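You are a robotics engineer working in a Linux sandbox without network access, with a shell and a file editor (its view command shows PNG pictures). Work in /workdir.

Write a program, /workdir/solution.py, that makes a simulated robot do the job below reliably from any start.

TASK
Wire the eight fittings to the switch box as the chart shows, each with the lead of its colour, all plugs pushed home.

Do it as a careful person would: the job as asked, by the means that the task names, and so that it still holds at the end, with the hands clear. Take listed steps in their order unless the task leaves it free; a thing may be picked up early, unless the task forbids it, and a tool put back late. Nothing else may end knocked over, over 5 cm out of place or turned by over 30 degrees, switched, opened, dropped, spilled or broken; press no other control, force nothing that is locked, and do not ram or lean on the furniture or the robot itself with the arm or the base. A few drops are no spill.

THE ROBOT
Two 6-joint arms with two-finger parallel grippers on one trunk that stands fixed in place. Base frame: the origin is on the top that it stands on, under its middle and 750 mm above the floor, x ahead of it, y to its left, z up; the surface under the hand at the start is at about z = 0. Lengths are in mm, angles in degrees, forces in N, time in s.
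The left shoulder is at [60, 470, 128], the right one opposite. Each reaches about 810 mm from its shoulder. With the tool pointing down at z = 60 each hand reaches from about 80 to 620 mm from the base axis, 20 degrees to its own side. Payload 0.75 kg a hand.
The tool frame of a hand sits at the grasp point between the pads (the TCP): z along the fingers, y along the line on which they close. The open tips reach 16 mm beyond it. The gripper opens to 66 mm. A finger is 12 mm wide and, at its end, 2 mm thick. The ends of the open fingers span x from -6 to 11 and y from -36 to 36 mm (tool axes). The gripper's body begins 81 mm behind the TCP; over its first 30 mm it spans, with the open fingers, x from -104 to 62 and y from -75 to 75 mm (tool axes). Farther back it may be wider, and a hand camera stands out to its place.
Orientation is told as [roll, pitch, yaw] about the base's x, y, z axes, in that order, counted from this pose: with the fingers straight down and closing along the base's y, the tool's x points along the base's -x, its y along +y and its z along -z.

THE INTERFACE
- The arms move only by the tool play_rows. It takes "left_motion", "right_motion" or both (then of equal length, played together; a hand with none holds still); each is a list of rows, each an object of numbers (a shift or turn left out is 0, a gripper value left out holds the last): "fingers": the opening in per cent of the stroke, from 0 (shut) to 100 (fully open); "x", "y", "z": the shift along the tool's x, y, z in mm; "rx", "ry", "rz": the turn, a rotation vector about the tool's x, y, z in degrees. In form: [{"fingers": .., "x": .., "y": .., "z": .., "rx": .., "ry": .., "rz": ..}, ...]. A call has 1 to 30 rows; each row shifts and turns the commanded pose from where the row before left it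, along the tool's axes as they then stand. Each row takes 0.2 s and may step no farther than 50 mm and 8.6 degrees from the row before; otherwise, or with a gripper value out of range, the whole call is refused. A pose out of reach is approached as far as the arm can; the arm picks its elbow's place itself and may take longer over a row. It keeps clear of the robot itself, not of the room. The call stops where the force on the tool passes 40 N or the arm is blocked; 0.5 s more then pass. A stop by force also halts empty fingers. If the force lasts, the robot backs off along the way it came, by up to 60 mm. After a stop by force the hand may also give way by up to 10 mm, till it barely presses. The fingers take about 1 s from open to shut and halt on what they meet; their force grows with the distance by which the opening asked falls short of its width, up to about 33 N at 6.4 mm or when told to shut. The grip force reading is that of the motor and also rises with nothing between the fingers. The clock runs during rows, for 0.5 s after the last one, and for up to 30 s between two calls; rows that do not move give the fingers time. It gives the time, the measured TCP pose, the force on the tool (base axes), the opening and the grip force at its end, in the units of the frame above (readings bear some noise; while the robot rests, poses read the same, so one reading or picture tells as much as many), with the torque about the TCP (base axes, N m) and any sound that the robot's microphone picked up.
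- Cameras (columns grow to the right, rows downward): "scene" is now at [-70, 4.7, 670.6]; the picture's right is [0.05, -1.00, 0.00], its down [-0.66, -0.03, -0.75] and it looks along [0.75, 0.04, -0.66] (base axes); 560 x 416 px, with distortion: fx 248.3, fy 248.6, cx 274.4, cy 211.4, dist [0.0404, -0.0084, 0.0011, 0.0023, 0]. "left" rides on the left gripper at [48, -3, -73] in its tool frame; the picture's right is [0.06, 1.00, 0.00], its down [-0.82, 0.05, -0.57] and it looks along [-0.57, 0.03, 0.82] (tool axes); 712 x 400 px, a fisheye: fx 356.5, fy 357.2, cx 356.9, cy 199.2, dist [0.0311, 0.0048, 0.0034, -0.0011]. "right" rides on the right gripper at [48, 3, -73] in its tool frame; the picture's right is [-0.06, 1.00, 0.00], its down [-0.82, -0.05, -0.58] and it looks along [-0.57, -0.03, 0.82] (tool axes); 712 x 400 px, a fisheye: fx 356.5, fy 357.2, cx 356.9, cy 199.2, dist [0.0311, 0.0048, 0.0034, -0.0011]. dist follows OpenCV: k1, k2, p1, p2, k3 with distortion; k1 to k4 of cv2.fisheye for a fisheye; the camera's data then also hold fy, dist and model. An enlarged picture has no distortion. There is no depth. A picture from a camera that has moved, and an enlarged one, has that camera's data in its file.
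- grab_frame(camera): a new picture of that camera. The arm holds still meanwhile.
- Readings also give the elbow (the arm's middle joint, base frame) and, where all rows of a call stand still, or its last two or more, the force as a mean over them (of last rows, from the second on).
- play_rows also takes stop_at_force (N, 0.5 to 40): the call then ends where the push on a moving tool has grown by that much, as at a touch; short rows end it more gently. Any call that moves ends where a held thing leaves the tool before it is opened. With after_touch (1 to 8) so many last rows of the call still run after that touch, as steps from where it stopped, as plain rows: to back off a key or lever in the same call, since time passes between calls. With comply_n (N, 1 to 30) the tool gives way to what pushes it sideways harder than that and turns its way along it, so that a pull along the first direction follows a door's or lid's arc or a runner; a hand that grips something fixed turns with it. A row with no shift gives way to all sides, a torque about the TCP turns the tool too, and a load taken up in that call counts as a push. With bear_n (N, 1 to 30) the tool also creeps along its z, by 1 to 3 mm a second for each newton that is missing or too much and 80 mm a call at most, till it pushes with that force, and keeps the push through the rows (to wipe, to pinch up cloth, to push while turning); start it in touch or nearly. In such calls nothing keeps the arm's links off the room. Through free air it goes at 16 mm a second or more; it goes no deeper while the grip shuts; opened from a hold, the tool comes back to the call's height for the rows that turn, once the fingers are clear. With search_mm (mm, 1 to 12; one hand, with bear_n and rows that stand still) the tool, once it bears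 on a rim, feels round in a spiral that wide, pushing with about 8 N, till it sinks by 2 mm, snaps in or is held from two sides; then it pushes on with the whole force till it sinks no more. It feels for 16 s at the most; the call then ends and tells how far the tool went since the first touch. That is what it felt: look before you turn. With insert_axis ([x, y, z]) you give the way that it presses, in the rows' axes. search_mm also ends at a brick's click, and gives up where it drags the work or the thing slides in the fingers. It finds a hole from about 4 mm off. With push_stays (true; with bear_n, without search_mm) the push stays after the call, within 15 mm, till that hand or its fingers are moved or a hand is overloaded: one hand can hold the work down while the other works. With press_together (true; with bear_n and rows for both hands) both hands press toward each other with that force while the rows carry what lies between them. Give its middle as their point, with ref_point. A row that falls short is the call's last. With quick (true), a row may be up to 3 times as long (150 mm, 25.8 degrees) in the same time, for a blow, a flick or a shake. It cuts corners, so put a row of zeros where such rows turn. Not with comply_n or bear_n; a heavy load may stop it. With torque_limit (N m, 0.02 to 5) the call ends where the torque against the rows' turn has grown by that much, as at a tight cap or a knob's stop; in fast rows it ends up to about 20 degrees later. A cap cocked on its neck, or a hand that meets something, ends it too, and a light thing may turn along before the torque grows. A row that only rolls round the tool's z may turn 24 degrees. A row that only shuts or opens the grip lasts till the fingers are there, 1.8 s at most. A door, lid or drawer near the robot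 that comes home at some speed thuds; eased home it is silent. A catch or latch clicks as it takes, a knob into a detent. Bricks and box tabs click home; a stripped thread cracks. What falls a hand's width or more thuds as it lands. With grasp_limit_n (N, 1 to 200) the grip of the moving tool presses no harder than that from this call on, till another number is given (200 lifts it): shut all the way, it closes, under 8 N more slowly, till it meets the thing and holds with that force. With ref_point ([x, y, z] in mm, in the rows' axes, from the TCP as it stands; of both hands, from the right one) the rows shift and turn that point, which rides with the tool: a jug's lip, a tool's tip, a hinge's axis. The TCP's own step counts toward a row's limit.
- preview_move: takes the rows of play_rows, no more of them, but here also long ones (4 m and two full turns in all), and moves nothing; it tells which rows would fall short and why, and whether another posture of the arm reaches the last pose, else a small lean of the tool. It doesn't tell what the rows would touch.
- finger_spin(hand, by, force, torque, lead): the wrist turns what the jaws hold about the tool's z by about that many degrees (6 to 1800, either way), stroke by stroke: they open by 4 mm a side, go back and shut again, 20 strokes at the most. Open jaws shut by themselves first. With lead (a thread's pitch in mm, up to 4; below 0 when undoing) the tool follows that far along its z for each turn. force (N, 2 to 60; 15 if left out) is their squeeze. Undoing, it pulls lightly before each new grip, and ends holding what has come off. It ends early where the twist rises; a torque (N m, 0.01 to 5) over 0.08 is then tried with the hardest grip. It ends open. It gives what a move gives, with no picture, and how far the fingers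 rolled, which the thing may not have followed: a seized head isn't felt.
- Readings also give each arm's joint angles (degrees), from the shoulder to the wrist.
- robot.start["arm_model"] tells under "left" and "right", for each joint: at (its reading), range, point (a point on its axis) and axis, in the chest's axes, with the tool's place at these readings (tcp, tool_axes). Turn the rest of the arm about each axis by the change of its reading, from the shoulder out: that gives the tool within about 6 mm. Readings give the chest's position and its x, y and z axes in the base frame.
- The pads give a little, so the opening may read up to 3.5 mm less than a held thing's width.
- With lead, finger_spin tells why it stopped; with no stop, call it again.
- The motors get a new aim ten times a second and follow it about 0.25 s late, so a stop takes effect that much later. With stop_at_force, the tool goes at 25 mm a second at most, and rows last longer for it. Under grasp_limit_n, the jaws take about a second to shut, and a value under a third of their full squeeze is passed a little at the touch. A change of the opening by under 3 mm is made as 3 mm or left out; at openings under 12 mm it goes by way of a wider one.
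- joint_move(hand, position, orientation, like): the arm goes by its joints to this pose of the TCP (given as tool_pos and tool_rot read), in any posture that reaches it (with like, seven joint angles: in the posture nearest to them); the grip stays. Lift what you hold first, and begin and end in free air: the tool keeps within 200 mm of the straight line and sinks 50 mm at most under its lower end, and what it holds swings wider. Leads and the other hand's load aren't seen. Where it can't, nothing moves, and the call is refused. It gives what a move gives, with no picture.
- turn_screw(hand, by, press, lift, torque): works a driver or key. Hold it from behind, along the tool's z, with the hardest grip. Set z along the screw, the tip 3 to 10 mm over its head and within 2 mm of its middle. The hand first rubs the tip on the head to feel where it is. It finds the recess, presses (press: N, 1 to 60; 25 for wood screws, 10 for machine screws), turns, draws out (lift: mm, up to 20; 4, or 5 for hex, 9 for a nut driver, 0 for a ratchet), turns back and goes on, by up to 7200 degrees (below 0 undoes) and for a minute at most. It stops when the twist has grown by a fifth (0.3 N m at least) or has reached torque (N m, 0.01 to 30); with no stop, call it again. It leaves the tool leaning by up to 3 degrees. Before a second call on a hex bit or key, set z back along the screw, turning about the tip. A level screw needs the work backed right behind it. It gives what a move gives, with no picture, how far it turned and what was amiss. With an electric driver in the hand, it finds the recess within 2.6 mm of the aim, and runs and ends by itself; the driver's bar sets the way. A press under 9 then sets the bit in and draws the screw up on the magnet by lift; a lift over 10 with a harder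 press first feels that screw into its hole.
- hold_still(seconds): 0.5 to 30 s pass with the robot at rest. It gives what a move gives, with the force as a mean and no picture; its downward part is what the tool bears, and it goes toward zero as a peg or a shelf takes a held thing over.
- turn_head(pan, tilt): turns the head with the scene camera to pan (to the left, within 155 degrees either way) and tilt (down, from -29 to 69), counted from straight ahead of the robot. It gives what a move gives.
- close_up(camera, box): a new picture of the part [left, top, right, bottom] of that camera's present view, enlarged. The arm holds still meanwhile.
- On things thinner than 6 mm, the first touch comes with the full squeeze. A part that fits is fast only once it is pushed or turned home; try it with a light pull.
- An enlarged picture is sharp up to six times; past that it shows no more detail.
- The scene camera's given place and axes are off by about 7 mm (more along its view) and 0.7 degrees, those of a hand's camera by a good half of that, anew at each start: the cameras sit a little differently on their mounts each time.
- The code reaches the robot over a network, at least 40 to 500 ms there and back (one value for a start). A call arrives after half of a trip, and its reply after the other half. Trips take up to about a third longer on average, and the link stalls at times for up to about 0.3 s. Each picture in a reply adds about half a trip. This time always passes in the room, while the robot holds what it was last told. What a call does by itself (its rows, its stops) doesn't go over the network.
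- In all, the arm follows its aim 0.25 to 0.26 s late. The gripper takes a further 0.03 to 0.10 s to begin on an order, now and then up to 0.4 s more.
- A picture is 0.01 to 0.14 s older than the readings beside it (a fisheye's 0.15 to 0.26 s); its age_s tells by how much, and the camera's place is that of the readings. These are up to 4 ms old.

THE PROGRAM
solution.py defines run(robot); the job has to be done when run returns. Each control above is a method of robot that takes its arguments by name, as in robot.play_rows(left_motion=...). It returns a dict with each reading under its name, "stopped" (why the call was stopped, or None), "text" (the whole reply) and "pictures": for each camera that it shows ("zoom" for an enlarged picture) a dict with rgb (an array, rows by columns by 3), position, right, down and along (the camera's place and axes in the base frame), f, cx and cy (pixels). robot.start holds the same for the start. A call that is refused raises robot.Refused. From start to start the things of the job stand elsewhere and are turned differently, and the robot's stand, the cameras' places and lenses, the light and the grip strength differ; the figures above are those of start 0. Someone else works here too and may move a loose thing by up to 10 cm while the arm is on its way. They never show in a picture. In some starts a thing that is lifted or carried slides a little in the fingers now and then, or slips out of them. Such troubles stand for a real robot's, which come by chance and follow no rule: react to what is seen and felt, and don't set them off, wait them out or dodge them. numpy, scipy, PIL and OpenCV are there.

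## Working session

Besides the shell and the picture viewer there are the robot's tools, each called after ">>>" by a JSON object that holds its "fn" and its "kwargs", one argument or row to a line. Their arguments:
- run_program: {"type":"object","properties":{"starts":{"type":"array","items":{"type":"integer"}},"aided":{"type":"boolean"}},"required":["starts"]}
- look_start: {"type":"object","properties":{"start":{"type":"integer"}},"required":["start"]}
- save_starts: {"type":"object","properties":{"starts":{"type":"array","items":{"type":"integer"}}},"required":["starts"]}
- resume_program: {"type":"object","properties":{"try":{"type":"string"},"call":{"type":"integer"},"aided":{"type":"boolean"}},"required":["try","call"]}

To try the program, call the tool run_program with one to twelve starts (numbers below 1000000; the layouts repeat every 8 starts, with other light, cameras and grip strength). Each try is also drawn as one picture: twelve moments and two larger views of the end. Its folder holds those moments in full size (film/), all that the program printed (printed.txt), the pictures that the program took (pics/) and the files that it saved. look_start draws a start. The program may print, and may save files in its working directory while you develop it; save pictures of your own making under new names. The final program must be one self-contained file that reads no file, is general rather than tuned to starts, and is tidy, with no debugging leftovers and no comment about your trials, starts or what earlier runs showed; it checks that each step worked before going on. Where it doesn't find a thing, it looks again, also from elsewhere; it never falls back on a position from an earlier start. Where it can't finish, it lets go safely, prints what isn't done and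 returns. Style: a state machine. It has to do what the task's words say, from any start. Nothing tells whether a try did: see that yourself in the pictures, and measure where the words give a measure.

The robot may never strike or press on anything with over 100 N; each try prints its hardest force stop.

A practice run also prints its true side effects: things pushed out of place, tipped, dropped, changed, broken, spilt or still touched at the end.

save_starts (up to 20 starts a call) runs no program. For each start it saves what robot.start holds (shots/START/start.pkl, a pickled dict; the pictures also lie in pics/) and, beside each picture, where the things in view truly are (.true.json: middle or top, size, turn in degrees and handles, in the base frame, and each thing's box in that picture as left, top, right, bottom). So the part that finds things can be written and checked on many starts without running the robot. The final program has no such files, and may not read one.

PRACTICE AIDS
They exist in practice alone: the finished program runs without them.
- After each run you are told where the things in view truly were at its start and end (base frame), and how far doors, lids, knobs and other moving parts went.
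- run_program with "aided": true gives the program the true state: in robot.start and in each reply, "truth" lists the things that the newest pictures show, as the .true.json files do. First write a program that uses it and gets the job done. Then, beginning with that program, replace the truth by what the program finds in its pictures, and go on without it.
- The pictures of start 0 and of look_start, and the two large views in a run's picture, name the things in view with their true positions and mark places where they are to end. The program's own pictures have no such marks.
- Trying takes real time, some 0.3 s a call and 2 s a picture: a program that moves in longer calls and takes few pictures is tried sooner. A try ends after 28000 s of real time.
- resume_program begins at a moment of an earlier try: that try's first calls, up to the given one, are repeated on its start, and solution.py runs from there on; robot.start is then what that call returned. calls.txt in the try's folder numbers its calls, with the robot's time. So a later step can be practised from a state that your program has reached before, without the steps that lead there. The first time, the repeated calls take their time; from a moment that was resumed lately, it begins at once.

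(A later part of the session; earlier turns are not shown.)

```bash
cd /workdir; cat src/a_head.py src/d_arm.py src/z_run.py
```

```text
"""Wires the eight fittings to the switch box as the chart shows.

Lengths are in mm, angles in degrees, forces in N. Poses are 4 x 4 matrices. The board's frame has its
origin under the middle of the switch box, x along the box and away from the robot, and z as in the base.
"""
import copy
import itertools

import cv2
import numpy as np
from scipy.optimize import least_squares, linear_sum_assignment
from scipy.spatial.transform import Rotation as Rot

SIDES = {"left": 1, "right": -1}
UP = np.array([0.0, 0.0, 1.0])

# The board and what stands on it.
PANEL_Z = 36.3
FITTINGS = {  # name: (side, place in its row, height, width of its label, width of the label's text)
    "BOW LIGHT": (-1, 0, 56, 63.1, 55.8), "HORN": (-1, 1, 30, 34.4, 29.5),
    "SOUNDER": (-1, 2, 34, 55.2, 48.4), "BILGE PUMP": (-1, 3, 58, 63.1, 56.0),
    "STERN LIGHT": (1, 0, 52, 63.1, 55.8), "RADIO": (1, 1, 38, 41.3, 35.6),
    "CAMERA": (1, 2, 42, 48.1, 42.1), "BLOWER": (1, 3, 32, 48.2, 42.4),
}
SOCKETS = {name: np.array([-113.0 + 70 * k, 100 * side, 36.5]) for name, (side, k, *_) in FITTINGS.items()}
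SOCKETS.update({str(n + 1): np.array([-90.0 + 60 * (n // 2), 52 * (n % 2) - 26, 36.5]) for n in range(8)})
RAILS = {(side, k): np.array([-122.5 + 35 * k, 235 * side, 24]) for side in (-1, 1) for k in range(8)}
HOLES = {**SOCKETS, **RAILS}
BLOCKS = np.array(  # x, y, half the length, half the width and the height of table, board, box, rails and fittings
    [(0, 0, 2e3, 2e3, 0), (0, 0, 145, 425, 12), (-4, 0, 130, 52, 36.5), (0, 235, 142, 12, 24), (0, -235, 142, 12, 24)]
    + [(70 * k - 105, 96 * side, 23, 34, 36.5) for side, k, *_ in FITTINGS.values()]
    + [(70 * k - 105, 159 * side, 23, 21, height) for side, k, height, *_ in FITTINGS.values()])

# The colours of leads, as shares of white.
COLOURS = {
    "RED": (0.78, 0.22, 0.21), "ORANGE": (0.97, 0.53, 0.22), "YELLOW": (0.97, 0.83, 0.23), "BLUE": (0.27, 0.39, 0.71),
    "PURPLE": (0.45, 0.33, 0.64), "BROWN": (0.54, 0.37, 0.25), "GREY": (0.62, 0.63, 0.63), "WHITE": (0.97, 0.97, 0.96),
}

# A plug's frame: the origin where the pin leaves the barrel, z up the barrel, x toward the cable.
BARREL_HEIGHT, BARREL_RADIUS, TOP_RADIUS, PIN_LENGTH, BOOT_HEIGHT = 24.0, 7.0, 6.0, 9.5, 12.0
TIP, MIDDLE = -PIN_LENGTH * UP, BOOT_HEIGHT * UP

# The inner face of an open finger, in the tool's frame.
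FINGER_OUTLINE = np.array([[20.2, 33, -14.6], [9.4, 33, 16], [-1, 33, 16], [-6.3, 33, -14.6]])


class Trouble(Exception):
    """A step did not work out."""


# ---------------------------------------------------------------- poses

def turn(vector):
    return Rot.from_rotvec(vector, degrees=True).as_matrix()


def turn_of(R):
    return Rot.from_matrix(R).as_rotvec(degrees=True)


def pose(position, R=None):
    T = np.eye(4)
    T[:3, 3] = position
    T[:3, :3] = np.eye(3) if R is None else R
    return T


def from_angles(angles):
    return Rot.from_euler("xyz", angles, degrees=True).as_matrix() @ np.diag([-1.0, 1.0, -1.0])


def to_angles(R):
    return Rot.from_matrix(R @ np.diag([-1.0, 1.0, -1.0])).as_euler("xyz", degrees=True)


def inverse(T):
    return np.linalg.inv(T)


def carried(T, points):
    return np.asarray(points, float) @ T[:3, :3].T + T[:3, 3]


def nudged(T, step):
    """The pose shifted by step[:3] and turned about its own origin by step[3:]."""
    return pose(T[:3, 3] + step[:3], turn(step[3:]) @ T[:3, :3])


def gap(T, goal):
    """The step that nudges T to the goal."""
    return np.r_[goal[:3, 3] - T[:3, 3], turn_of(goal[:3, :3] @ T[:3, :3].T)]


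def swung(T, point, vector):
    """The pose turned about one of its own points."""
    centre = carried(T, point)
    return pose(centre, turn(vector)) @ pose(-centre) @ T


def raised(T, height):
    return pose(T[:3, 3] + height * UP, T[:3, :3])


def unit(v):
    return v / np.maximum(np.linalg.norm(v, axis=-1, keepdims=True), 1e-9)


def length(v):
    return np.linalg.norm(v, axis=-1)


def upward_across(v):
    """The direction at right angles to v that is nearest to straight up."""
    return unit(UP - unit(v) * unit(v)[2])


def lean_of(T):
    return np.degrees(np.arccos(np.clip(T[2, 2], -1, 1)))


def heading(v):
    return np.degrees(np.arctan2(v[1], v[0]))


def direction(azimuth):
    return np.array([np.cos(np.radians(azimuth)), np.sin(np.radians(azimuth)), 0.0])


def wrapped(angle):
    return (angle + 180) % 360 - 180


def upright(place, azimuth):
    return pose(place, turn(azimuth * UP))

# ---------------------------------------------------------------- the arms

JOINTS = [0, 1, 3, 4, 5, 6]
STIFFNESS = np.array([43.0, 350, 300, 85, 75, 10])  # N m per radian
BLOCKED = 12  # a force on the hand at which small corrections are given up


class Chain:
    """An arm's kinematics in the base frame."""

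    def __init__(self, start, side):
        model, chest = start["arm_model"][side], np.array(start["chest position"])
        self.at = np.array(model["at"])[JOINTS]
        self.range = np.array(model["range"])[JOINTS]
        self.points = np.array(model["point"])[JOINTS] + chest
        self.axes = unit(np.array(model["axis"])[JOINTS])
        self.tool = pose(model["tcp"] + chest, Rot.from_matrix(np.array(model["tool_axes"]).T).as_matrix())
        self.wrist = carried(inverse(self.tool), self.points[4])
        self.stretch = length(self.points[2] - self.points[1]) + length(self.points[4] - self.points[2])

    def forward(self, q):
        """The tool's pose, its Jacobian and a point of each joint."""
        T, points, axes = np.eye(4), [], []
        for point, axis, R in zip(self.points, self.axes, turn(self.axes * (q - self.at)[:, None])):
            points.append(carried(T, point))
            axes.append(T[:3, :3] @ axis)
            T = T @ pose(point - R @ point, R)
        T, points, axes = T @ self.tool, np.array(points), np.array(axes)
        return T, np.vstack([np.radians(np.cross(axes, T[:3, 3] - points)).T, axes.T]), points

    def solve(self, T, q):
        """The joint angles near q that give the pose, or None."""
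        for _ in range(40):
            reached, jacobian, _ = self.forward(q)
            error = gap(reached, T)
            if np.abs(error).max() < 2e-3:
                return q
            step = np.linalg.solve(jacobian.T @ jacobian + 1e-4 * np.eye(6), jacobian.T @ error)
            q = np.clip(q + step * min(1, 20 / np.abs(step).max()), *self.range.T)
        return None


class Arm:
    """One arm with its camera. Its poses are the hand's true ones in the board's frame.

    A Kalman filter learns from the board's marks how these follow from the readings:
    hand = base @ chain(readings + offsets) @ flange.
    """

    def __init__(self, robot, side):
        self.robot, self.side = robot, side
        self.chain = Chain(robot.start, side)
        self.q = np.array(robot.start[f"{side}_joint angles"])[JOINTS]
        self.note(robot.start)
        self.given_mount = inverse(self.read) @ View(robot.start["pictures"][side]).read
        self.lead, self.chart, self.white = np.mean(self.play(self.q), 0), Chart(), None
        self.start_over(np.eye(4))

    def start_over(self, base):
        """Forgets what was learnt, and begins from a rough pose of the robot's base."""
        self.base, self.flange, self.offsets, self.mount = base, np.eye(4), np.zeros(6), self.given_mount
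        self.doubt = np.diag(np.array([25, 25, 4, 0.5, 0.5, 4, 4, 4, 4, 1.5, 1.5, 1.5, 1, 1, 1.5, 2.5, 2.5, 2.5]) ** 2)
        self.q_seen = self.q

    def allow_for_a_push(self):
        """Widens the doubt about the board's place."""
        self.doubt[:6, :6] += np.diag([2, 2, 0, 0, 0, 0.5]) ** 2

    def note(self, reply):
        self.reply = reply
        self.read = pose(reply[f"{self.side}_tool_pos"], from_angles(reply[f"{self.side}_tool_rot"]))
        self.width, self.force = reply[f"{self.side}_gripper_width"], length(reply[f"{self.side}_wrist_force"])
        angles = np.array(reply[f"{self.side}_joint angles"])[JOINTS]
        solved = self.chain.solve(self.read, angles)
        self.q = solved if solved is not None and np.abs(solved - angles).max() < 0.15 else angles

    def hand_at(self, q):
        return self.base @ self.chain.forward(q + self.offsets)[0] @ self.flange

    @property
    def hand(self):
        return self.hand_at(self.q)

    def joints_for(self, T, near=None):
        """The readings at which the hand has the pose, or None."""
        near = self.q if near is None else near
        q = self.chain.solve(inverse(self.base) @ T @ inverse(self.flange), near + self.offsets)
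        return None if q is None else q - self.offsets

    # Moving

    def play(self, q):
        """By how much each joint's command leads its reading while it moves down, and while it moves up."""
        points = self.chain.forward(q)[2]
        reach = length((points[4] - points[0])[:2])
        return (np.array([-0.3, -0.0038 * reach, -1.1, -0.05, -0.05, -0.3]),
                np.array([0.3, -0.0008 * reach, -0.1, 0.2, 0.05, 0.3]))

    def send(self, rows, **options):
        self.note(self.robot.play_rows(**{f"{self.side}_motion": rows}, **options))
        return self.reply

    def move(self, *goals, pace=30.0, fingers=None, **options):
        """Straight through the goals at pace mm a row, bending in where they are too far; False if stopped."""
        path, T, goals = [self.q], self.hand, list(goals)
        while goals:
            goal = self.within_reach(goals[0])
            end = self.joints_for(goal, path[-1] * [1, 1, 1, 1, 1, 0])
            if end is not None and abs(end[5] - path[-1][5]) > 120 and len(path) < 200:
                goal = pose((T[:3, 3] + goal[:3, 3]) / 2, self.hand_at((path[-1] + end) / 2)[:3, :3])
            else:
                goals.pop(0)
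            step = gap(T, goal)
            count = int(np.ceil(max(length(step[:3]) / pace, length(step[3:]) / 7, 1e-3)))
            for k in range(1, count + 1):
                q = self.joints_for(self.within_reach(nudged(T, step * k / count)), path[-1])
                path += [] if q is None else [q]
            if q is None and not goals:
                raise Trouble(f"the {self.side} arm cannot reach that far")
            T = goal
        return self.follow(path, fingers, **options)

    def follow(self, path, fingers=None, **options):
        """Along a path of joint angles, taking up the joints' play ahead of the motion; False if stopped."""
        low, high = self.play(self.q)
        slack = 0.25 * (high - low) * (np.ptp(path, axis=0) < 0.02)
        aims, lead = [], np.clip(self.lead, low + slack, high - slack)
        for q, following in zip(path, path[1:]):
            low, high = self.play(following)
            share = np.clip(np.abs(following - q) / 0.2, 0, 1)
            lead = lead + share * (np.where(following > q, high, low) - lead)
            aims += [q + lead] * (not aims) + [following + lead]
        if not self.aim(aims, fingers, **options):
            return False
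        driven = np.abs(self.q - path[0]) > 0.2
        self.lead = np.clip(np.where(driven, lead, self.lead), *self.play(self.q))
        return True

    def aim(self, aims, fingers=None, **options):
        """Commands these joint angles one after the other; False if stopped."""
        poses = [self.chain.forward(aim)[0] for aim in [self.q + self.lead, *aims]]
        rows = [row for a, b in zip(poses, poses[1:]) for row in rows_between(a, b)] + [{"x": 0.0}] * 2
        if fingers is not None:
            rows[0] = {**rows[0], "fingers": fingers / 0.66}
        for first in range(0, len(rows), 30):
            if self.send(rows[first:first + 30], **options)["stopped"]:
                self.lead = np.mean(self.play(self.q), 0)
                return False
        self.lead = aims[-1] - self.q
        return True

    def press(self, point, depth, force):
        """Pushes a point that rides with the hand straight down by the depth, and on with the force (or up, below 0)."""
        goal = self.joints_for(raised(self.hand, -depth))
        if goal is None:
            raise Trouble(f"the {self.side} arm cannot reach that far")
        T, jacobian, _ = self.chain.forward(self.q + self.offsets)
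        lever = T[:3, :3] @ carried(self.flange, point)
        torque = np.degrees(jacobian[:3].T) @ -UP + jacobian[3:].T @ np.cross(lever, -UP)
        bend = np.degrees(force * torque / 1000 / STIFFNESS)
        low, high = self.play(self.q)
        lead = (low + high) / 2 + np.clip(bend / 0.5, -1, 1) * (high - low) / 2
        return self.aim([self.q + lead + share * (goal - self.q + bend) for share in np.linspace(0, 1, 9)])

    def slope(self, point):
        """How a point that rides with the hand moves for each degree that the shoulder alone bends."""
        return carried(self.hand_at(self.q + np.eye(6)[1]), point) - carried(self.hand, point)

    def sink(self, point, height):
        """Brings a point that rides with the hand to a height by the shoulder alone, so that no play can shift it."""
        step = np.eye(6)[1] * (height - carried(self.hand, point)[2]) / self.slope(point)[2]
        low, high = self.play(self.q)
        lead = np.clip(self.lead, 0.75 * low + 0.25 * high, 0.25 * low + 0.75 * high)
        lead[1] = (high if step[1] > 0 else low)[1]
        if not self.aim([self.q + lead + share * step for share in np.linspace(0, 1, 7)]):
            raise Trouble(f"the {self.side} hand was stopped on its way")

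    def land(self, point, place):
        """Sets a point that rides with the hand lightly down on a place; tells how far off that it came to rest."""
        for _ in range(3):
            if 3.5 < carried(self.hand, point)[2] - place[2] < 9:
                break
            self.sink(point, place[2] + 6)
        slope = self.slope(point)
        self.trim(point, place + slope / slope[2] * (carried(self.hand, point)[2] - place[2]), 0.4)
        self.sink(point, place[2] - 4)
        return carried(self.hand, point) - place

    def relax(self):
        self.aim([self.q + np.mean(self.play(self.q), 0)])

    def go(self, *goals, **options):
        if not self.move(*goals, **options):
            raise Trouble(f"the {self.side} hand was stopped on its way")

    def trim(self, point, place, within):
        """Brings a point that rides with the hand over a place, by the wrist alone, which has little play."""
        for _ in range(5):
            error = (place - carried(self.hand, point))[:2]
            if length(error) < within or self.force > BLOCKED:
                break
            effect = [(carried(self.hand_at(self.q + step), point) - carried(self.hand, point))[:2] for step in np.eye(6)[3:5]]
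            step = np.zeros(6)
            step[3:5] = np.clip(np.linalg.lstsq(np.array(effect).T, 0.8 * error, rcond=None)[0], -1.5, 1.5)
            if not self.follow([self.q, self.q + step]):
                break
        return length((place - carried(self.hand, point))[:2])

    def settle(self, point, place, within):
        """Brings a point that rides with the hand from close by to a place; tells how far off that it stays."""
        self.trim(point, place, within)
        for _ in range(2):
            if 2 * within < abs(carried(self.hand, point)[2] - place[2]) < 8 and self.force < BLOCKED:
                self.sink(point, place[2])
                self.trim(point, place, within)
        return length(place - carried(self.hand, point))

    @property
    def shoulder(self):
        return carried(self.base, self.chain.points[1])

    def spare(self, T):
        """By how much (mm) the arm is short of being stretched when the hand has the pose."""
        return self.chain.stretch - length(carried(T @ inverse(self.flange), self.chain.wrist) - self.shoulder)

    def limbs(self, T):
        """Where shoulder, elbow and wrist are when the hand has the pose."""
        shoulder, wrist = self.shoulder, carried(T @ inverse(self.flange), self.chain.wrist)
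        rise = np.sqrt(max(self.chain.stretch ** 2 - length(wrist - shoulder) ** 2, 0)) / 2
        return np.array([shoulder, (shoulder + wrist) / 2 + rise * upward_across(wrist - shoulder), wrist])

    def clearance(self, T):
        """How near the middle of the upper arm or the forearm comes to the chart when the hand has the pose."""
        joints = self.limbs(T)
        return np.inf if self.chart.pose is None else self.chart.distance(np.linspace(joints[:2], joints[1:], 20)).min()

    def wrist_spare(self, T):
        """By how much (degrees) the wrist is short of its end when the hand has the pose."""
        _, elbow, wrist = self.limbs(T)
        return self.chain.range[4, 1] - np.degrees(np.arccos(np.clip(T[:3, 2] @ unit(wrist - elbow), -1, 1)))

    def steerable(self, T):
        """Whether, with the hand at the pose, the wrist is bent down far enough to steer it, and short of its end."""
        _, elbow, wrist = self.limbs(T)
        return T[:3, 2] @ upward_across(wrist - elbow) < -0.25 and self.wrist_spare(T) > 5.3

    def within_reach(self, T):
        for _ in range(20):
            if self.spare(T) > 2:
                break
            T = pose(T[:3, 3] + unit((self.shoulder - T[:3, 3]) * [1, 1, 0]) * (2.5 - self.spare(T)), T[:3, :3])
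        return T

    def highest(self, T, lift):
        """The pose raised by the lift, or by as much of it as the arm can."""
        while lift > 0 and min(self.spare(raised(T, lift)), self.wrist_spare(raised(T, lift))) < 4:
            lift -= 3
        return raised(T, max(lift, 0))

    def grip(self, opening):
        self.send([{"fingers": opening / 0.66}] + [{"x": 0.0}] * 2)
        return self.width

    # Looking

    def seeing(self, point, azimuth, distance, least_tilt=0, ray=(-0.36, 0, 0.93)):
        """A pose within reach from which the camera sees a point along a ray of the tool's frame."""
        outward = heading(point - self.shoulder)
        for tilt in range(0, 50, 5):
            R = turn(-tilt * direction(outward + 90)) @ from_angles([0, -least_tilt, azimuth])
            T = pose(point - R @ (unit(np.array(ray)) * distance + self.mount[:3, 3]), R)
            if self.spare(T) > 15 and self.clearance(T) > 52 and self.steerable(T):
                break
        return T

    def picture(self):
        view = View(self.robot.grab_frame(camera=self.side)["pictures"][self.side])
        view.T = self.hand @ self.mount
        return view

    def zoom(self, view, point, half):
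        """An enlarged picture of the part of the view around a point."""
        middle = np.clip(view.project(point), half, np.array(view.grey.shape[::-1]) - half)
        box = [int(v) for v in (*(middle - half), *(middle + half))]
        zoomed = View(self.robot.close_up(camera=self.side, box=box)["pictures"]["zoom"])
        zoomed.T, zoomed.white = view.T, self.white
        return zoomed

    def fix(self, view, wide=0):
        """Corrects the hand's pose by the marks in the view; tells how many were found."""
        drift = np.minimum(np.abs(self.q - self.q_seen), 20) * 0.001
        doubt = self.doubt + np.diag(np.r_[np.zeros(12), drift])
        hand = self.hand
        effect = np.zeros((6, 18))
        effect[:, :6] = np.eye(6)
        effect[:3, 3:6] = np.radians(np.cross(np.eye(3), hand[:3, 3])).T
        effect[:, 6:12] = np.kron(np.eye(2), hand[:3, :3])
        effect[:, 12:] = np.kron(np.eye(2), self.base[:3, :3]) @ self.chain.forward(self.q + self.offsets)[1]
        spread = effect @ doubt @ effect.T + np.diag([0.15, 0.15, 0.15, 0.05, 0.05, 0.05]) ** 2
        whiten = np.linalg.inv(np.linalg.cholesky(spread))

        def misfit(step):
            error = (view.project(places, nudged(hand, step) @ self.mount) - pixels) / 0.7
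            damped = error * (np.log1p(length(error) ** 2 / 4) * 4 / (length(error) ** 2 + 1e-9))[:, None] ** 0.5
            return np.r_[(error if radius > 20 else damped).ravel(), whiten @ step]

        step = np.zeros(6)
        view.T = hand @ self.mount
        for radius in (wide, 10, 4) if wide else (7, 3):
            places, pixels = agreeing_marks(view, radius) if radius > 20 else near_marks(view, radius)
            if len(places) < 3:
                break
            fit = least_squares(misfit, step)
            step = fit.x
            view.T = nudged(hand, step) @ self.mount
        count = int(np.sum(length(view.project(places) - pixels) < 2))
        if count < (7 if wide else 3):
            view.T = hand @ self.mount
            return 0
        gain = doubt @ effect.T @ np.linalg.inv(spread)
        change = gain @ step
        self.doubt = doubt - gain @ (spread - np.linalg.inv(fit.jac.T @ fit.jac)) @ gain.T
        self.base = pose(change[:3], turn(change[3:6])) @ self.base
        self.flange = self.flange @ pose(change[6:9], turn(change[9:12]))
        self.offsets = self.offsets + change[12:]
        self.flange = self.flange @ inverse(self.hand) @ nudged(hand, step)
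        self.q_seen = self.q
        return count


def rows_between(a, b):
    """The rows that lead from one commanded pose to another."""
    step = gap(a, b)
    count = int(np.ceil(max(length(step[:3]) / 48, length(step[3:]) / 8.3, 1e-3)))
    rows = []
    for k in range(count):
        axes = nudged(a, step * k / count)[:3, :3]
        values = np.r_[step[:3] @ axes, step[3:] @ axes] / count
        rows.append(dict(zip(("x", "y", "z", "rx", "ry", "rz"), values.tolist())))
    return rows



def run(robot):
    Job(robot).work()
```

```bash
cd /workdir; python3 dev/brief.py tmp | tail -n 30; cat src/[a-z]_*.py > solution.py; python3 -m py_compile solution.py; python3 -m pyflakes solution.py 2>&1 | head; wc solution.py; grep -n "open(\|pickle\|np.load\|imread\|imwrite\|truth" solution.py; cp solution.py dev/final_030.py
```

```text
== tmp
63.6 WHITE (1, 2)  STERN LIGHT L #13 1.00 z24 l0 b90 c0.0 t0 e110 k1.1 P0 z41.5 P0 z36.5 z36.5
95.0 WHITE (1, 3)  6 L #20 1.00 z24 l0 b165 c0.4 t-10 e111 k0.9 P0 z41.5 P0 z36.5 z36.5
131.6 YELLOW (1, 5)  BLOWER L #28 1.00 z24 l0 b90 c2.5 t-25 e86/66 k0.8 P0 z41.5 P0 z36.5 z36.5
162.4 YELLOW (1, 4)  4 L #35 1.00 z24 l0 b15 c1.1 t0 e78 k0.9 P0 z41.5 P0 z36.5 z36.5
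203.2 BLUE (1, 1)  CAMERA L #43 1.00 z24 l0 b90 c0.0 t0 e62 k0.8 P0 z41.5 P0 z36.5 z36.5
234.4 BLUE (1, 0)  2 L #50 1.00 z24 l0 b15 c0.8 t0 e86 k1.0 P0 z41.5 P0 z36.5 z36.5
271.2 RED (1, 6)  RADIO L #58 1.00 z24 l0 b90 c0.0 t0 e110 k1.0 P0 z41.5 P0 z36.5 z36.5
302.2 RED (1, 7)  8 L #65 1.00 z24 l0 b165 c2.0 t-25 e107 k0.8 P0 z41.5 P0 z36.5 z36.5
343.6 BROWN (-1, 3)  BILGE PUMP R #73 1.00 z24 l0 b-90 c6.9 t-45 e-130/-114 k0.7 P0 z41.5 P0 z36.5 z36.5
377.8 BROWN (-1, 2)  3 R #80 1.00 z24 l0 b-15 c4.7 t-40 e-80 k0.7 P0 z41.5 P0 z36.5 z36.5
414.8 GREY (-1, 4)  BOW LIGHT R #88 1.00 z24 l0 b-90 c0.3 t-10 e-94 k0.8 P0 z41.5 P0 z36.5 z36.5
449.4 GREY BOW LIGHT  7 L #95 1.00 z36 l0 b-94 c5.1 t-35 P0 e-94 k0.7 P0 z41.5 P0 z36.5 z36.5
489.2 GREY (-1, 5)  BOW LIGHT R #102 1.00 z24 l0 b-15 c5.2 t-15 e-58/-90 k0.8 P0 z41.5 P0 z36.5 z36.5
529.8 ORANGE (-1, 1)  HORN R #110 1.00 z24 l0 b-90 c1.0 t-20 e-118 k0.8 P0 z41.5 P0 z36.5 z36.5
560.2 ORANGE (-1, 0)  5 R #117 1.00 z24 l0 b-15 c6.2 t-45 e-113 k0.7 P0 z41.5 P0 z36.5 z36.5
598.0 PURPLE (-1, 6)  SOUNDER R #125 1.00 z24 l0 b-90 c4.5 t-35 e-82/-66 k0.8 P0 z41.5 P0 z36.5 z36.5
629.2 PURPLE (-1, 7)  1 R #132 1.00 z24 l0 b-165 c2.9 t-30 e-91 k0.8 P0 z41.5 P0 z36.5 z36.5
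inspect 36.5 36.5 36.5 36.5 36.5 36.5 36.5 36.5 36.5 36.5 36.5 36.5 36.5 36.5 36.5 36.5 end 702.4
python3.13: No module named pyflakes
 1724 11025 86291 solution.py
```

```bash
cd /workdir; cat src/b_view.py src/c_marks.py src/g_chart.py src/h_plan.py | cut -c1-200
```

```text
# ---------------------------------------------------------------- pictures

class View:
    """A picture with its lens and its camera's pose T in some frame."""

    def __init__(self, picture):
        self.rgb = np.asarray(picture["rgb"], np.float32)
        self.grey = self.rgb.mean(2)
        self.model = picture.get("model")
        self.f = np.array([picture["f"], picture.get("fy", picture["f"])], float)
        self.c = np.array([picture["cx"], picture["cy"]], float)
        self.dist = np.array(picture.get("dist", []), float)
        axes = np.array([picture["right"], picture["down"], picture["along"]], float).T
        self.read = pose(picture["position"], Rot.from_matrix(axes).as_matrix())
        self.T = self.read

    def within(self, frame):
        """The same view with its pose told in a frame that has the given pose."""
        view = copy.copy(self)
        view.T = inverse(frame) @ self.T
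        return view

    def project(self, points, T=None):
        T = self.T if T is None else T
        X = (np.asarray(points, float) - T[:3, 3]) @ T[:3, :3]
        if self.model == "fisheye":
            r = np.hypot(X[..., 0], X[..., 1]) + 1e-9
            t = np.minimum(np.arctan2(r, X[..., 2]), 1.5)
            xy = X[..., :2] * (t * np.polyval([*self.dist[::-1], 1], t * t) / r)[..., None]
        else:
            xy = X[..., :2] / np.maximum(X[..., 2:], 1e-3)
            if self.model == "radial":
                k1, k2, p1, p2, k3 = self.dist
                x, y = np.moveaxis(np.clip(xy, -1.8, 1.8), -1, 0)
                r2 = x * x + y * y
                g = np.polyval([k3, k2, k1, 1], r2)
                xy = np.stack([x * g + 2 * p1 * x * y + p2 * (r2 + 2 * x * x),
                               y * g + 2 * p2 * x * y + p1 * (r2 + 2 * y * y)], -1)
        return xy * self.f + self.c

    def rays(self, pixels):
        K = np.array([[self.f[0], 0, self.c[0]], [0, self.f[1], self.c[1]], [0, 0, 1]])
        undo = cv2.fisheye.undistortPoints if self.model == "fisheye" else cv2.undistortPoints
        flat = undo(np.asarray(pixels, float).reshape(-1, 1, 2), K, self.dist if self.model else None)
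        return unit(np.c_[flat[:, 0], np.ones(len(flat))] @ self.T[:3, :3].T)

    def at_height(self, pixels, z):
        rays = self.rays(pixels)
        return self.T[:3, 3] + rays * ((z - self.T[2, 3]) / rays[:, 2])[:, None]

    def inside(self, pixels, margin=0):
        size = np.array(self.grey.shape[::-1])
        return np.all((pixels >= margin) & (pixels <= size - 1 - margin), -1)

    def sample(self, image, points):
        """The image's values where a 2-D array of points is seen."""
        pixels = self.project(points).astype(np.float32)
        return cv2.remap(image, pixels[..., 0], pixels[..., 1], cv2.INTER_LINEAR, borderMode=cv2.BORDER_REPLICATE)


def grid(centre, shape, scale, down=(1, 0, 0), right=(0, 1, 0)):
    """Points of a flat patch of the given shape, at scale pixels to the mm."""
    rows, columns = ((np.arange(n) - (n - 1) / 2) / scale for n in shape)
    return np.asarray(centre, float) + rows[:, None, None] * np.asarray(down) + columns[None, :, None] * np.asarray(right)


def peaks(scores, count, apart):
    """The best places of a score map, from its middle and to a fraction of a pixel, each with its score."""
    scores, found = scores.copy(), []
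    for _ in range(count):
        i, j = np.unravel_index(np.argmax(scores), scores.shape)
        if 0 < i < scores.shape[0] - 1 and 0 < j < scores.shape[1] - 1:
            lines = scores[i - 1:i + 2, j], scores[i, j - 1:j + 2]
            fine = [(c - a) / (2 * max(2 * b - a - c, 1e-6)) for a, b, c in lines]
            found.append((np.array([i, j]) + fine - (np.array(scores.shape) - 1) / 2, float(scores[i, j])))
        scores[max(i - apart, 0):i + apart + 1, max(j - apart, 0):j + apart + 1] = -1
    return found


# Bold sans lettering as strokes: advance, then lines of x,y in hundredths of the font's size
# (capitals are 69 high). A line that begins with ~ is drawn as a smooth curve.
GLYPHS = {
    " ": (28, ""),
    "A": (72, "8,-4 35,70|37,70 64,-4|20,23 52,23"),
    "B": (72, "14,-9 14,78|~14,63 44,63 57,60 57,41 44,36 14,36|~14,36 46,36 61,31 61,9 46,5 14,5"),
    "C": (72, "~62,50 56,64 22,66 11,48 11,21 22,3 55,4 63,20"),
    "D": (72, "14,-9 14,78|~14,63 36,63 61,58 61,11 38,6 14,6"),
    "E": (67, "14,-9 14,78|14,63 56,63|14,35 53,35|14,6 58,6"),
    "F": (61, "14,-9 14,78|14,63 55,63|14,33 52,33"),
    "G": (78, "~63,51 57,64 22,66 11,48 11,21 22,3 52,3 64,13|64,13 64,31 44,31"),
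    "H": (72, "14,-9 14,78|58,-9 58,78|14,35 58,35"),
    "I": (28, "14,-9 14,78"),
    "L": (61, "14,-9 14,78|14,6 53,6"),
    "M": (83, "13,-9 13,78|70,-9 70,78|19,70 42,2 65,70"),
    "N": (72, "13,-9 13,78|59,-9 59,78|15,70 57,-1"),
    "O": (78, "~39,64 22,64 11,48 11,21 22,5 39,5|~39,64 56,64 66,48 66,21 56,5 39,5"),
    "P": (67, "14,-9 14,78|~14,63 42,63 56,59 56,35 42,30 14,30"),
    "R": (72, "14,-9 14,78|~14,63 45,63 59,59 59,37 45,32 14,32|42,31 64,-4"),
    "S": (67, "~54,53 50,64 18,65 10,49 20,39 47,32 58,22 51,4 15,4 10,16"),
    "T": (61, "30,-9 30,63|6,63 55,63"),
    "U": (72, "~13,78 13,24 16,4 55,4 59,24 59,78"),
    "W": (94, "7,73 26,-2|27,-2 47,70 67,-2|68,-2 87,73"),
    "X": (67, "10,73 60,-4|57,73 6,-4"),
    "Y": (67, "7,73 33,30 60,73|33,30 33,-9"),
    "1": (56, "30,78 30,5|11,5 48,5|28,64 12,53"),
    "2": (56, "~10,53 14,65 40,65 45,47 34,35 16,21 10,5|10,5 47,5"),
    "3": (56, "~10,54 15,65 40,65 45,48 36,36 25,35|~25,35 38,35 47,26 43,4 15,4 9,16"),
    "4": (56, "39,-9 39,78|36,68 6,20|6,19 49,19"),
    "5": (56, "44,64 15,64 13,35|~13,35 26,42 44,40 47,16 38,4 15,4 10,14"),
    "6": (56, "~44,57 38,66 17,64 10,44 10,20 17,4 39,4 46,18 42,38 22,41 12,28"),
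    "7": (56, "9,63 45,63|~45,61 32,42 23,18 23,-9"),
    "8": (56, "~28,36 13,41 11,58 20,65 36,65 45,58 43,41 28,36|~28,36 11,31 8,12 18,4 38,4 48,12 45,31 28,36"),
}


def lettering(text, width, height, scale):
    """Coverage (0 to 1) of a text that fills width x height mm (one may be None), at scale pixels to the mm."""
    canvas = np.zeros((69 * 2, 200 * len(text)), np.uint8)
    left = 0
    for letter in text:
        advance, strokes = GLYPHS[letter]
        for stroke in filter(None, strokes.split("|")):
            line = np.array([p.split(",") for p in stroke.lstrip("~").split()], float)
            for _ in range(3 * stroke.startswith("~")):
                cut = np.stack([0.75 * line[:-1] + 0.25 * line[1:], 0.25 * line[:-1] + 0.75 * line[1:]], 1)
                line = np.vstack([line[0], cut.reshape(-1, 2), line[-1]])
            points = np.round((line * [1, -1] + [left, 69]) * 2).astype(np.int32)
            cv2.polylines(canvas, [points], False, 255, 25)
        left += advance
    inked = np.flatnonzero(canvas.any(0))
    canvas = canvas[:, inked[0]:inked[-1] + 1].astype(np.float32) / 255
    aspect = canvas.shape[1] / canvas.shape[0]
    width, height = width or height * aspect, height or width / aspect
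    return cv2.resize(canvas, (round(width * scale), round(height * scale)), interpolation=cv2.INTER_AREA)


# ---------------------------------------------------------------- marks on the board

MARK_SCALE = 4


def label_picture(text, width, text_width):
    """A white label with its text, on a rim of the grey block."""
    ink = lettering(text, text_width, None, MARK_SCALE)
    rim = round(1.5 * MARK_SCALE)
    plate = np.ones((round(13.2 * MARK_SCALE), round(width * MARK_SCALE)), np.float32)
    i, j = (np.array(plate.shape) - ink.shape) // 2
    plate[i:i + ink.shape[0], j:j + ink.shape[1]] -= 0.85 * ink
    return np.pad(plate, rim, constant_values=0.3)


def board_marks():
    """The printed marks, each as (place, picture): whole ones, and ones cut into short pieces."""
    whole = [(np.array([-123.1, -0.3, PANEL_Z]), np.pad(lettering("SWITCH BOX", 61.8, None, MARK_SCALE), 8))]
    for name, place in SOCKETS.items():
        if name in FITTINGS:
            side, k, _, width, text_width = FITTINGS[name]
            whole.append((np.array([-90.2 + 70 * k, 94 * side, PANEL_Z]), label_picture(name, width, text_width)))
        else:
            digit = np.pad(lettering(name, None, 12.3, MARK_SCALE), 12)
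            whole.append((np.array([place[0] + 17.8, place[1] - 0.3, PANEL_Z]), digit))
    pieces = []
    for place, picture in whole:
        count = max(1, round(picture.shape[1] / MARK_SCALE / 20))
        cuts = np.linspace(0, picture.shape[1], count + 1).round().astype(int)
        for a, b in zip(cuts, cuts[1:]):
            pieces.append((place + [0, (a + b - picture.shape[1]) / 2 / MARK_SCALE, 0], picture[:, a:b]))
    return whole, pieces


WHOLE_MARKS, SHORT_MARKS = board_marks()


def find_mark(view, place, picture, radius, count=1, scale=MARK_SCALE, blur=0.0):
    """Where, within the radius, a mark seems to lie if the view's pose is right, with the scores."""
    pixels = view.project([place, place + [1, 0, 0], place + [0, 1, 0]])
    if not view.inside(pixels[0], 6):
        return []
    footprint = length(np.linalg.pinv((pixels[1:] - pixels[0]).T))
    if footprint.max() > 2.2:
        return []
    sigma = np.hypot(0.8 * footprint, blur) * scale
    picture = cv2.resize(picture, None, fx=scale / MARK_SCALE, fy=scale / MARK_SCALE, interpolation=cv2.INTER_AREA)
    picture = cv2.GaussianBlur(picture, (0, 0), sigmaX=sigma[1], sigmaY=sigma[0])
    patch = view.sample(view.grey, grid(place, np.array(picture.shape) + 2 * int(radius * scale), scale))
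    if blur:
        patch = cv2.GaussianBlur(patch, (0, 0), blur * scale)
    scores = cv2.matchTemplate(patch, picture, cv2.TM_CCOEFF_NORMED)
    return [(place + [*(offset / scale), 0], score) for offset, score in peaks(scores, count, int(6 * scale))]


def agreeing_marks(view, radius, marks=WHOLE_MARKS):
    """Marks, looked for far and wide, that fit one shift and turn of what bears them: (places, pixels)."""
    found = [(place, seen, score) for place, picture in marks
             for seen, score in find_mark(view, place, picture, radius, 3, 1, 1.0) if score > 0.55]
    if not found:
        return np.zeros((0, 3)), np.zeros((0, 2))
    places, seen, scores = map(np.array, zip(*found))
    a, b = places[:, :2] @ [1, 1j], seen[:, :2] @ [1, 1j]
    best = np.zeros(len(a), bool)
    for i, j in itertools.combinations(range(len(a)), 2):
        if abs(a[i] - a[j]) > 45:
            factor = (b[i] - b[j]) / (a[i] - a[j])
            agree = np.abs(b[i] + factor * (a - a[i]) - b) < 6
            if abs(factor - 1) < 0.3 and (scores - 0.4) @ agree > (scores - 0.4) @ best:
                best = agree
    return places[best], view.project(seen[best])


def near_marks(view, radius):
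    """Pieces of marks found close to where they are expected: (places, pixels)."""
    found = [(place, seen) for place, picture in SHORT_MARKS
             for seen, score in find_mark(view, place, picture, radius) if score > 0.78]
    places, seen = np.array(found).reshape(-1, 2, 3).transpose(1, 0, 2)
    return places, view.project(seen)


def fingertip_shift(view, grey, mount):
    """How far the open fingertips lie from where the camera's given mount puts them, with a score."""
    tips, pixels, scores = [], [], []
    half, reach = np.array([25, 30]), 60
    for side in (-1, 1):
        outline = FINGER_OUTLINE * [1, side, 1]
        tip = outline[1:3].mean(0)
        line = np.concatenate([np.linspace(a, b, 8) for a, b in zip(outline, outline[1:])])
        middle = view.project(tip, mount).round().astype(int)
        shape = np.full(4 * (2 * half[::-1] + 1), 255, np.uint8)
        cv2.fillPoly(shape, [np.round((view.project(line, mount) - middle + half + 0.5) * 4 - 0.5).astype(np.int32)], 0)
        shape = cv2.resize(shape, 2 * half + 1, interpolation=cv2.INTER_AREA).astype(np.float32)
        patch = cv2.getRectSubPix(grey, 2 * (half + reach) + 1, middle.astype(float))
        dark = np.percentile(patch, 6)
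        patch = np.clip(patch, dark + 10, dark + 50)
        match = cv2.matchTemplate(patch, cv2.GaussianBlur(shape, (0, 0), 1), cv2.TM_CCOEFF_NORMED)
        offset, score = (peaks(match, 1, 3) or [(np.zeros(2), 0.0)])[0]
        tips.append(tip)
        pixels.append(view.project(tip, mount) + offset[::-1])
        scores.append(score)
    fit = least_squares(lambda shift: (view.project(np.array(tips) + shift, mount) - pixels).ravel(), np.zeros(3))
    return fit.x, min(scores) if np.abs(fit.fun).max() < 3 else 0.0


def board_in(view, middle, least):
    """The board's pose in the base frame, from a view that shows at least so many of its marks near the middle, or None."""
    best = (least - 1, None)
    for yaw in (0, 12, -12, 24, -24):
        guess = upright(middle * [1, 1, 0], yaw)
        places, pixels = agreeing_marks(view.within(guess), 170)
        if len(places) > best[0]:
            seen = view.at_height(pixels, PANEL_Z)
            factor, shift = np.polyfit(places[:, :2] @ [1, 1j], seen[:, :2] @ [1, 1j], 1)
            best = len(places), upright([shift.real, shift.imag, 0], np.degrees(np.angle(factor)))
    return best[1]


def refitted(view, T, places, pixels, leeway):
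    """The pose, near T, of something whose marks a view shows at these pixels."""
    def misfit(step):
        return np.r_[(view.project(carried(nudged(T, step), places)) - pixels).ravel(), step / np.array(leeway)]

    return nudged(T, least_squares(misfit, np.zeros(6), loss="soft_l1").x)


# ---------------------------------------------------------------- the chart

def printed(text, x, left, width, height):
    """A mark of dark lettering: natural in shape, and as large as fits the width and height."""
    ink = lettering(text, None, height, MARK_SCALE)
    if ink.shape[1] > width * MARK_SCALE or text.isdigit():
        ink = lettering(text, width, height if text.isdigit() else None, MARK_SCALE)
    return np.array([x, left + ink.shape[1] / MARK_SCALE / 2, 0]), 1 - np.pad(ink, 3 * MARK_SCALE)


class Chart:
    """The chart on its stand. Its frame has x down the sheet and y along the lines, from the sheet's middle."""

    HEADINGS = [printed(*word) for word in (
        ("HIRE", -127, -191, 78, 23), ("BOAT", -127, -102, 90, 23), ("WIRING", -127, -2, 119, 23),
        ("SWITCH BOX", -102, -191.5, 89, 14), ("LEAD", -102, -81.5, 50, 14), ("FITTING", -102, 78, 69, 14))]
    COLUMNS = [list("12345678"), list(COLOURS), list(FITTINGS)]
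    WORDS = [[printed(word, *layout) for word in words] for words, layout in
             zip(COLUMNS, ((-73.5, -158, 12.8, 23.2), (-74.7, -12, 70.5, 16), (-75.5, 78.3, 116, 18.6)))]
    LINE, HALF_SIZE, MIDDLE_Z, LEAN = np.array([28.9, 0, 0]), np.array([149, 210, 0]), 138, 60

    def __init__(self):
        self.pose = None
        self.scores = np.zeros((3, 8, 8))  # column, line, word

    def find(self, view, near):
        """Looks for the headings in a view that has the chart somewhere near a place."""
        most = 2
        for yaw, shift in itertools.product((0, 12, -12, 24, -24), (0, 45, -45, -90)):
            guess = pose([near[0] + shift, near[1], self.MIDDLE_Z], turn(yaw * UP) @ turn([0, self.LEAN, 0]))
            places, pixels = agreeing_marks(view.within(guess), 150, self.HEADINGS)
            if len(places) > most:
                most, self.pose = len(places), refitted(view, guess, places, pixels, [60, 150, 2, 0.5, 1, 10])

    def read(self, view):
        for radius in (12, 6):
            facing = view.within(self.pose)
            found = [(place, *hit) for place, picture in self.HEADINGS for hit in find_mark(facing, place, picture, radius, 1, 1.5)]
            scores = np.zeros_like(self.scores)
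            for column, line, word in np.ndindex(scores.shape):
                place, picture = self.WORDS[column][word]
                for seen, scores[column, line, word] in find_mark(facing, place + line * self.LINE, picture, radius, 1, 1.5):
                    found.append((place + line * self.LINE, seen, scores[column, line, word]))
            sure = np.array([(place, seen) for place, seen, score in found if score > 0.82]).reshape(-1, 2, 3)
            if len(sure) < 4:
                self.pose = None
                return
            self.pose = refitted(view, self.pose, sure[:, 0], facing.project(sure[:, 1]), [10, 10, 2, 0.5, 1, 2])
        self.scores = np.maximum(self.scores, scores)

    def words(self):
        return np.array([linear_sum_assignment(-scores)[1] for scores in self.scores])

    def unread(self):
        """The columns with an entry that is not read beyond doubt."""
        scores = np.take_along_axis(self.scores, self.words()[..., None], 2)[..., 0]
        return np.flatnonzero(np.any(scores < np.maximum(0.8, self.scores.max(2) - 0.04), 1)).tolist()

    def lines(self):
        """Each line as (socket of the box, colour, fitting)."""
        return [tuple(words[k] for words, k in zip(self.COLUMNS, line)) for line in self.words().T]

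    def middle(self, column):
        return carried(self.pose, self.WORDS[column][0][0] * [0, 1, 0])

    def distance(self, points):
        local = carried(inverse(self.pose), points)
        return length(local - np.clip(local, -self.HALF_SIZE, self.HALF_SIZE))


# ---------------------------------------------------------------- planning

PINCH = np.array([3.0, 0.0, 7.5])  # the point of the tool that is put on the barrel's axis
OPENING, HOLDING = 28, 14
GAPS = np.array([-148.0, -78, -8, 62, 132])  # between the fittings of a row
BODY = np.array([(x, y, -89, 12) for x in range(-96, 55, 25) for y in range(-66, 67, 22)])  # balls: middle and radius


def finger_edges(z):
    """From where to where a finger reaches along the tool's x, and how thick it is."""
    return -1 - 0.17 * (16 - z), 9.4 + 0.35 * (16 - z), 2 + 0.41 * (16 - z)


def hand_balls(opening):
    """The hand's shape: balls for the body, and points along the fingers' edges."""
    z = np.array([16.0, 10, 3, -6, -18, -35, -60])
    low, high, thickness = finger_edges(z)
    return np.vstack([BODY, *(np.c_[x, side * (opening / 2 + out * thickness), z, 0 * z]
                              for x in (low, high) for side in (-1, 1) for out in (0, 1))])


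def hold(tilt, skew, back=0):
    """The hand's pose in the frame of the plug that it holds: by its middle, or higher where the boot is in the way."""
    R = from_angles([0, -tilt, 180 + skew])
    for height in np.arange(15, 26):
        grasp = pose(height * UP - R @ (PINCH + [0, 0, back]), R)
        x, y, z = carried(inverse(grasp), [MIDDLE + [d, 0, 0] for d in range(8, 21, 3)]).T
        low, high, _ = finger_edges(z)
        if not np.any((np.abs(y) > 4.5) & (x > low - 4.5) & (x < high + 4.5) & (z < 20.5) & (abs(wrapped(2 * skew)) > 60)):
            break
    return grasp


def unsteadiness(grasp):
    """What it costs to push a plug home with this hold."""
    tilt, height = lean_of(-grasp), carried(grasp, PINCH)[2]
    if tilt > 52 or height > 20.5:
        return np.inf
    return (tilt / 20) ** 2 + 4 * grasp[0, 1] ** 2 + (grasp[1, 1] > 0) + max(0, height - 17) ** 2 / 2


UPRIGHT_HOLDS = [hold(tilt, skew) for tilt in range(0, 46, 5) for skew in (*range(-30, 31, 10), *range(150, 211, 10))]
ALL_HOLDS = [hold(tilt, skew, back) for back in (0, 3) for tilt in range(-90, 91, 10) for skew in range(0, 360, 15)]
ALL_HOLDS = [grasp for grasp in ALL_HOLDS if carried(grasp, PINCH)[2] < 23]


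def cable_azimuth(socket, other):
    """The way that a cable is to leave a socket for the other one, so as to keep off the rest, and the leeway in that."""
    here, there = SOCKETS[socket], SOCKETS[other]
    side, away = np.sign(here[1]), np.sign(here[0] - there[0])
    taut = length(here - there) > 190
    if socket in FITTINGS:
        too_tall = FITTINGS[socket][2] > here[2] + BOOT_HEIGHT  # for the cable to pass over it
        return heading([0.45 * (-1 if too_tall else away) * (not taut), side]), 25
    passage = GAPS[np.argmin(np.abs(GAPS - here[0] + 10 * away))]
    return heading([passage + (24 if taut else 8) * away - here[0], 74 * side]), 7


def berth(hole, rest, partner):
    """The way that a cable would leave a rail's hole, and a cost for its strain, given how its plugs lay at rest."""
    shift, apart, side = length((rest[:3, 3] - RAILS[hole])[:2]), partner[:3, 3] - RAILS[hole], hole[0]
    if shift < 70:
        return heading(rest[:3, 0]), (shift / 50) ** 2
    if abs(apart[1]) < 40:
        return 90 * side, 2 + ((length(apart) - 35) / 40) ** 2
    return heading([np.sign(apart[0]), 0.25 * side]), 2 + ((length(apart) - 205) / 40) ** 2


def urgency(lead):
    """Leads from the middle of a rail go first, as that leaves the others room to swing; then the nearer ones."""
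    x = sum(RAILS[plug.place][0] for plug in lead)
    return -lead[0].place[0], abs(x) > 140, x


class Planner:
    """Chooses how an arm holds a plug and how it sets it down, among the other plugs."""

    def __init__(self, arm, others):
        self.arm = arm
        tops = [carried(other, BARREL_HEIGHT * UP) for other in others]
        self.blocks = np.vstack([BLOCKS, *((x, y, 6, 6, z) for x, y, z in tops)])
        self.balls = {opening: hand_balls(opening) for opening in (OPENING, HOLDING)}

    def room(self, T, opening):
        """How near the hand comes to anything that stands on the table."""
        points, radii = carried(T, self.balls[opening][:, :3])[:, None], self.balls[opening][:, 3:]
        beyond = np.dstack([np.abs(points[..., :2] - self.blocks[:, :2]) - self.blocks[:, 2:4], points[..., 2] - self.blocks[:, 4]])
        return np.min(length(np.maximum(beyond, 0)) + np.minimum(beyond.max(2), 0) - radii)

    def awkwardness(self, T, lift, opening):
        """What it costs to work with the hand at a pose and up to lift mm above it."""
        spare = self.arm.spare(raised(T, lift))
        twist = abs(wrapped(heading(T[:3, 1]) - 90 - heading(T[:3, 3] - self.arm.shoulder)))
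        if spare < 4 or twist > 150 or not self.arm.steerable(T):
            return np.inf
        room, clearance = self.room(T, opening), self.arm.clearance(T)
        if room < -0.5 or clearance < 35:
            return np.inf
        near = max(0, 60 - clearance) ** 2 / 80 + max(0, 3.5 - room) ** 2 / 2
        return max(0, 25 - spare) ** 2 / 100 + max(0, twist - 110) ** 2 / 400 + near + 10 * T[2, 1] ** 2

    def seating(self, grasp, socket, other, bound=np.inf):
        """The cost and the plug's pose for pushing it into a socket with this hold."""
        (azimuth, leeway), steady, best = cable_azimuth(socket, other), unsteadiness(grasp), (np.inf, None)
        for off in sorted(range(-4 * leeway, 4 * leeway + 1, leeway // 2), key=abs):
            if steady + (off / leeway) ** 2 < min(best[0], bound):
                end = upright(SOCKETS[socket], azimuth + off)
                cost = steady + (off / leeway) ** 2 + self.awkwardness(raised(end, 1) @ grasp, 29, HOLDING)
                best = min(best, (cost, end), key=lambda plan: plan[0])
        return best

    def standing(self, grasp, berths, bound=np.inf):
        """The cost, the hole and the plug's pose, leaning if need be, for setting its pin in a rail with this hold."""
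        best = (np.inf, None, None)
        options = [(strain + (off / 30) ** 2 + (lean / 12) ** 2, hole, azimuth + off, lean) for hole, azimuth, strain in berths
                   for off in range(-120, 121, 20) for lean in range(-40, 41, 10)]
        for cost, hole, azimuth, lean in sorted(options):
            if cost >= min(best[0], bound):
                break
            end = upright(RAILS[hole] + 2 * UP, azimuth)
            entry = swung(end, TIP, lean * unit((end @ grasp)[:3, 1] * [1, 1, 0]))
            cost += sum(self.awkwardness(T, 25, HOLDING) for T in (raised(entry, 4) @ grasp, pivoted(entry @ grasp, grasp, end))) / 2
            best = min(best, (cost, hole, entry), key=lambda plan: plan[0])
        return best

    def taking(self, plug, holds, sequel):
        """The cost and the hold that suit a plug's pose best, together with the sequel(hold, bound)."""
        best = (np.inf, None)
        for grasp in holds:
            cost = self.awkwardness(plug @ grasp, 45, OPENING)
            if cost < best[0]:
                best = min(best, (cost + sequel(grasp, best[0] - cost), grasp), key=lambda plan: plan[0])
        return best


def pivoted(hand, grasp, plug):
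    """The hand, shifted but not turned, once the plug that it pinches has swung to this pose."""
    pivot = carried(grasp, PINCH) * UP
    return pose(carried(plug, pivot) - hand[:3, :3] @ carried(inverse(grasp), pivot), hand[:3, :3])
```

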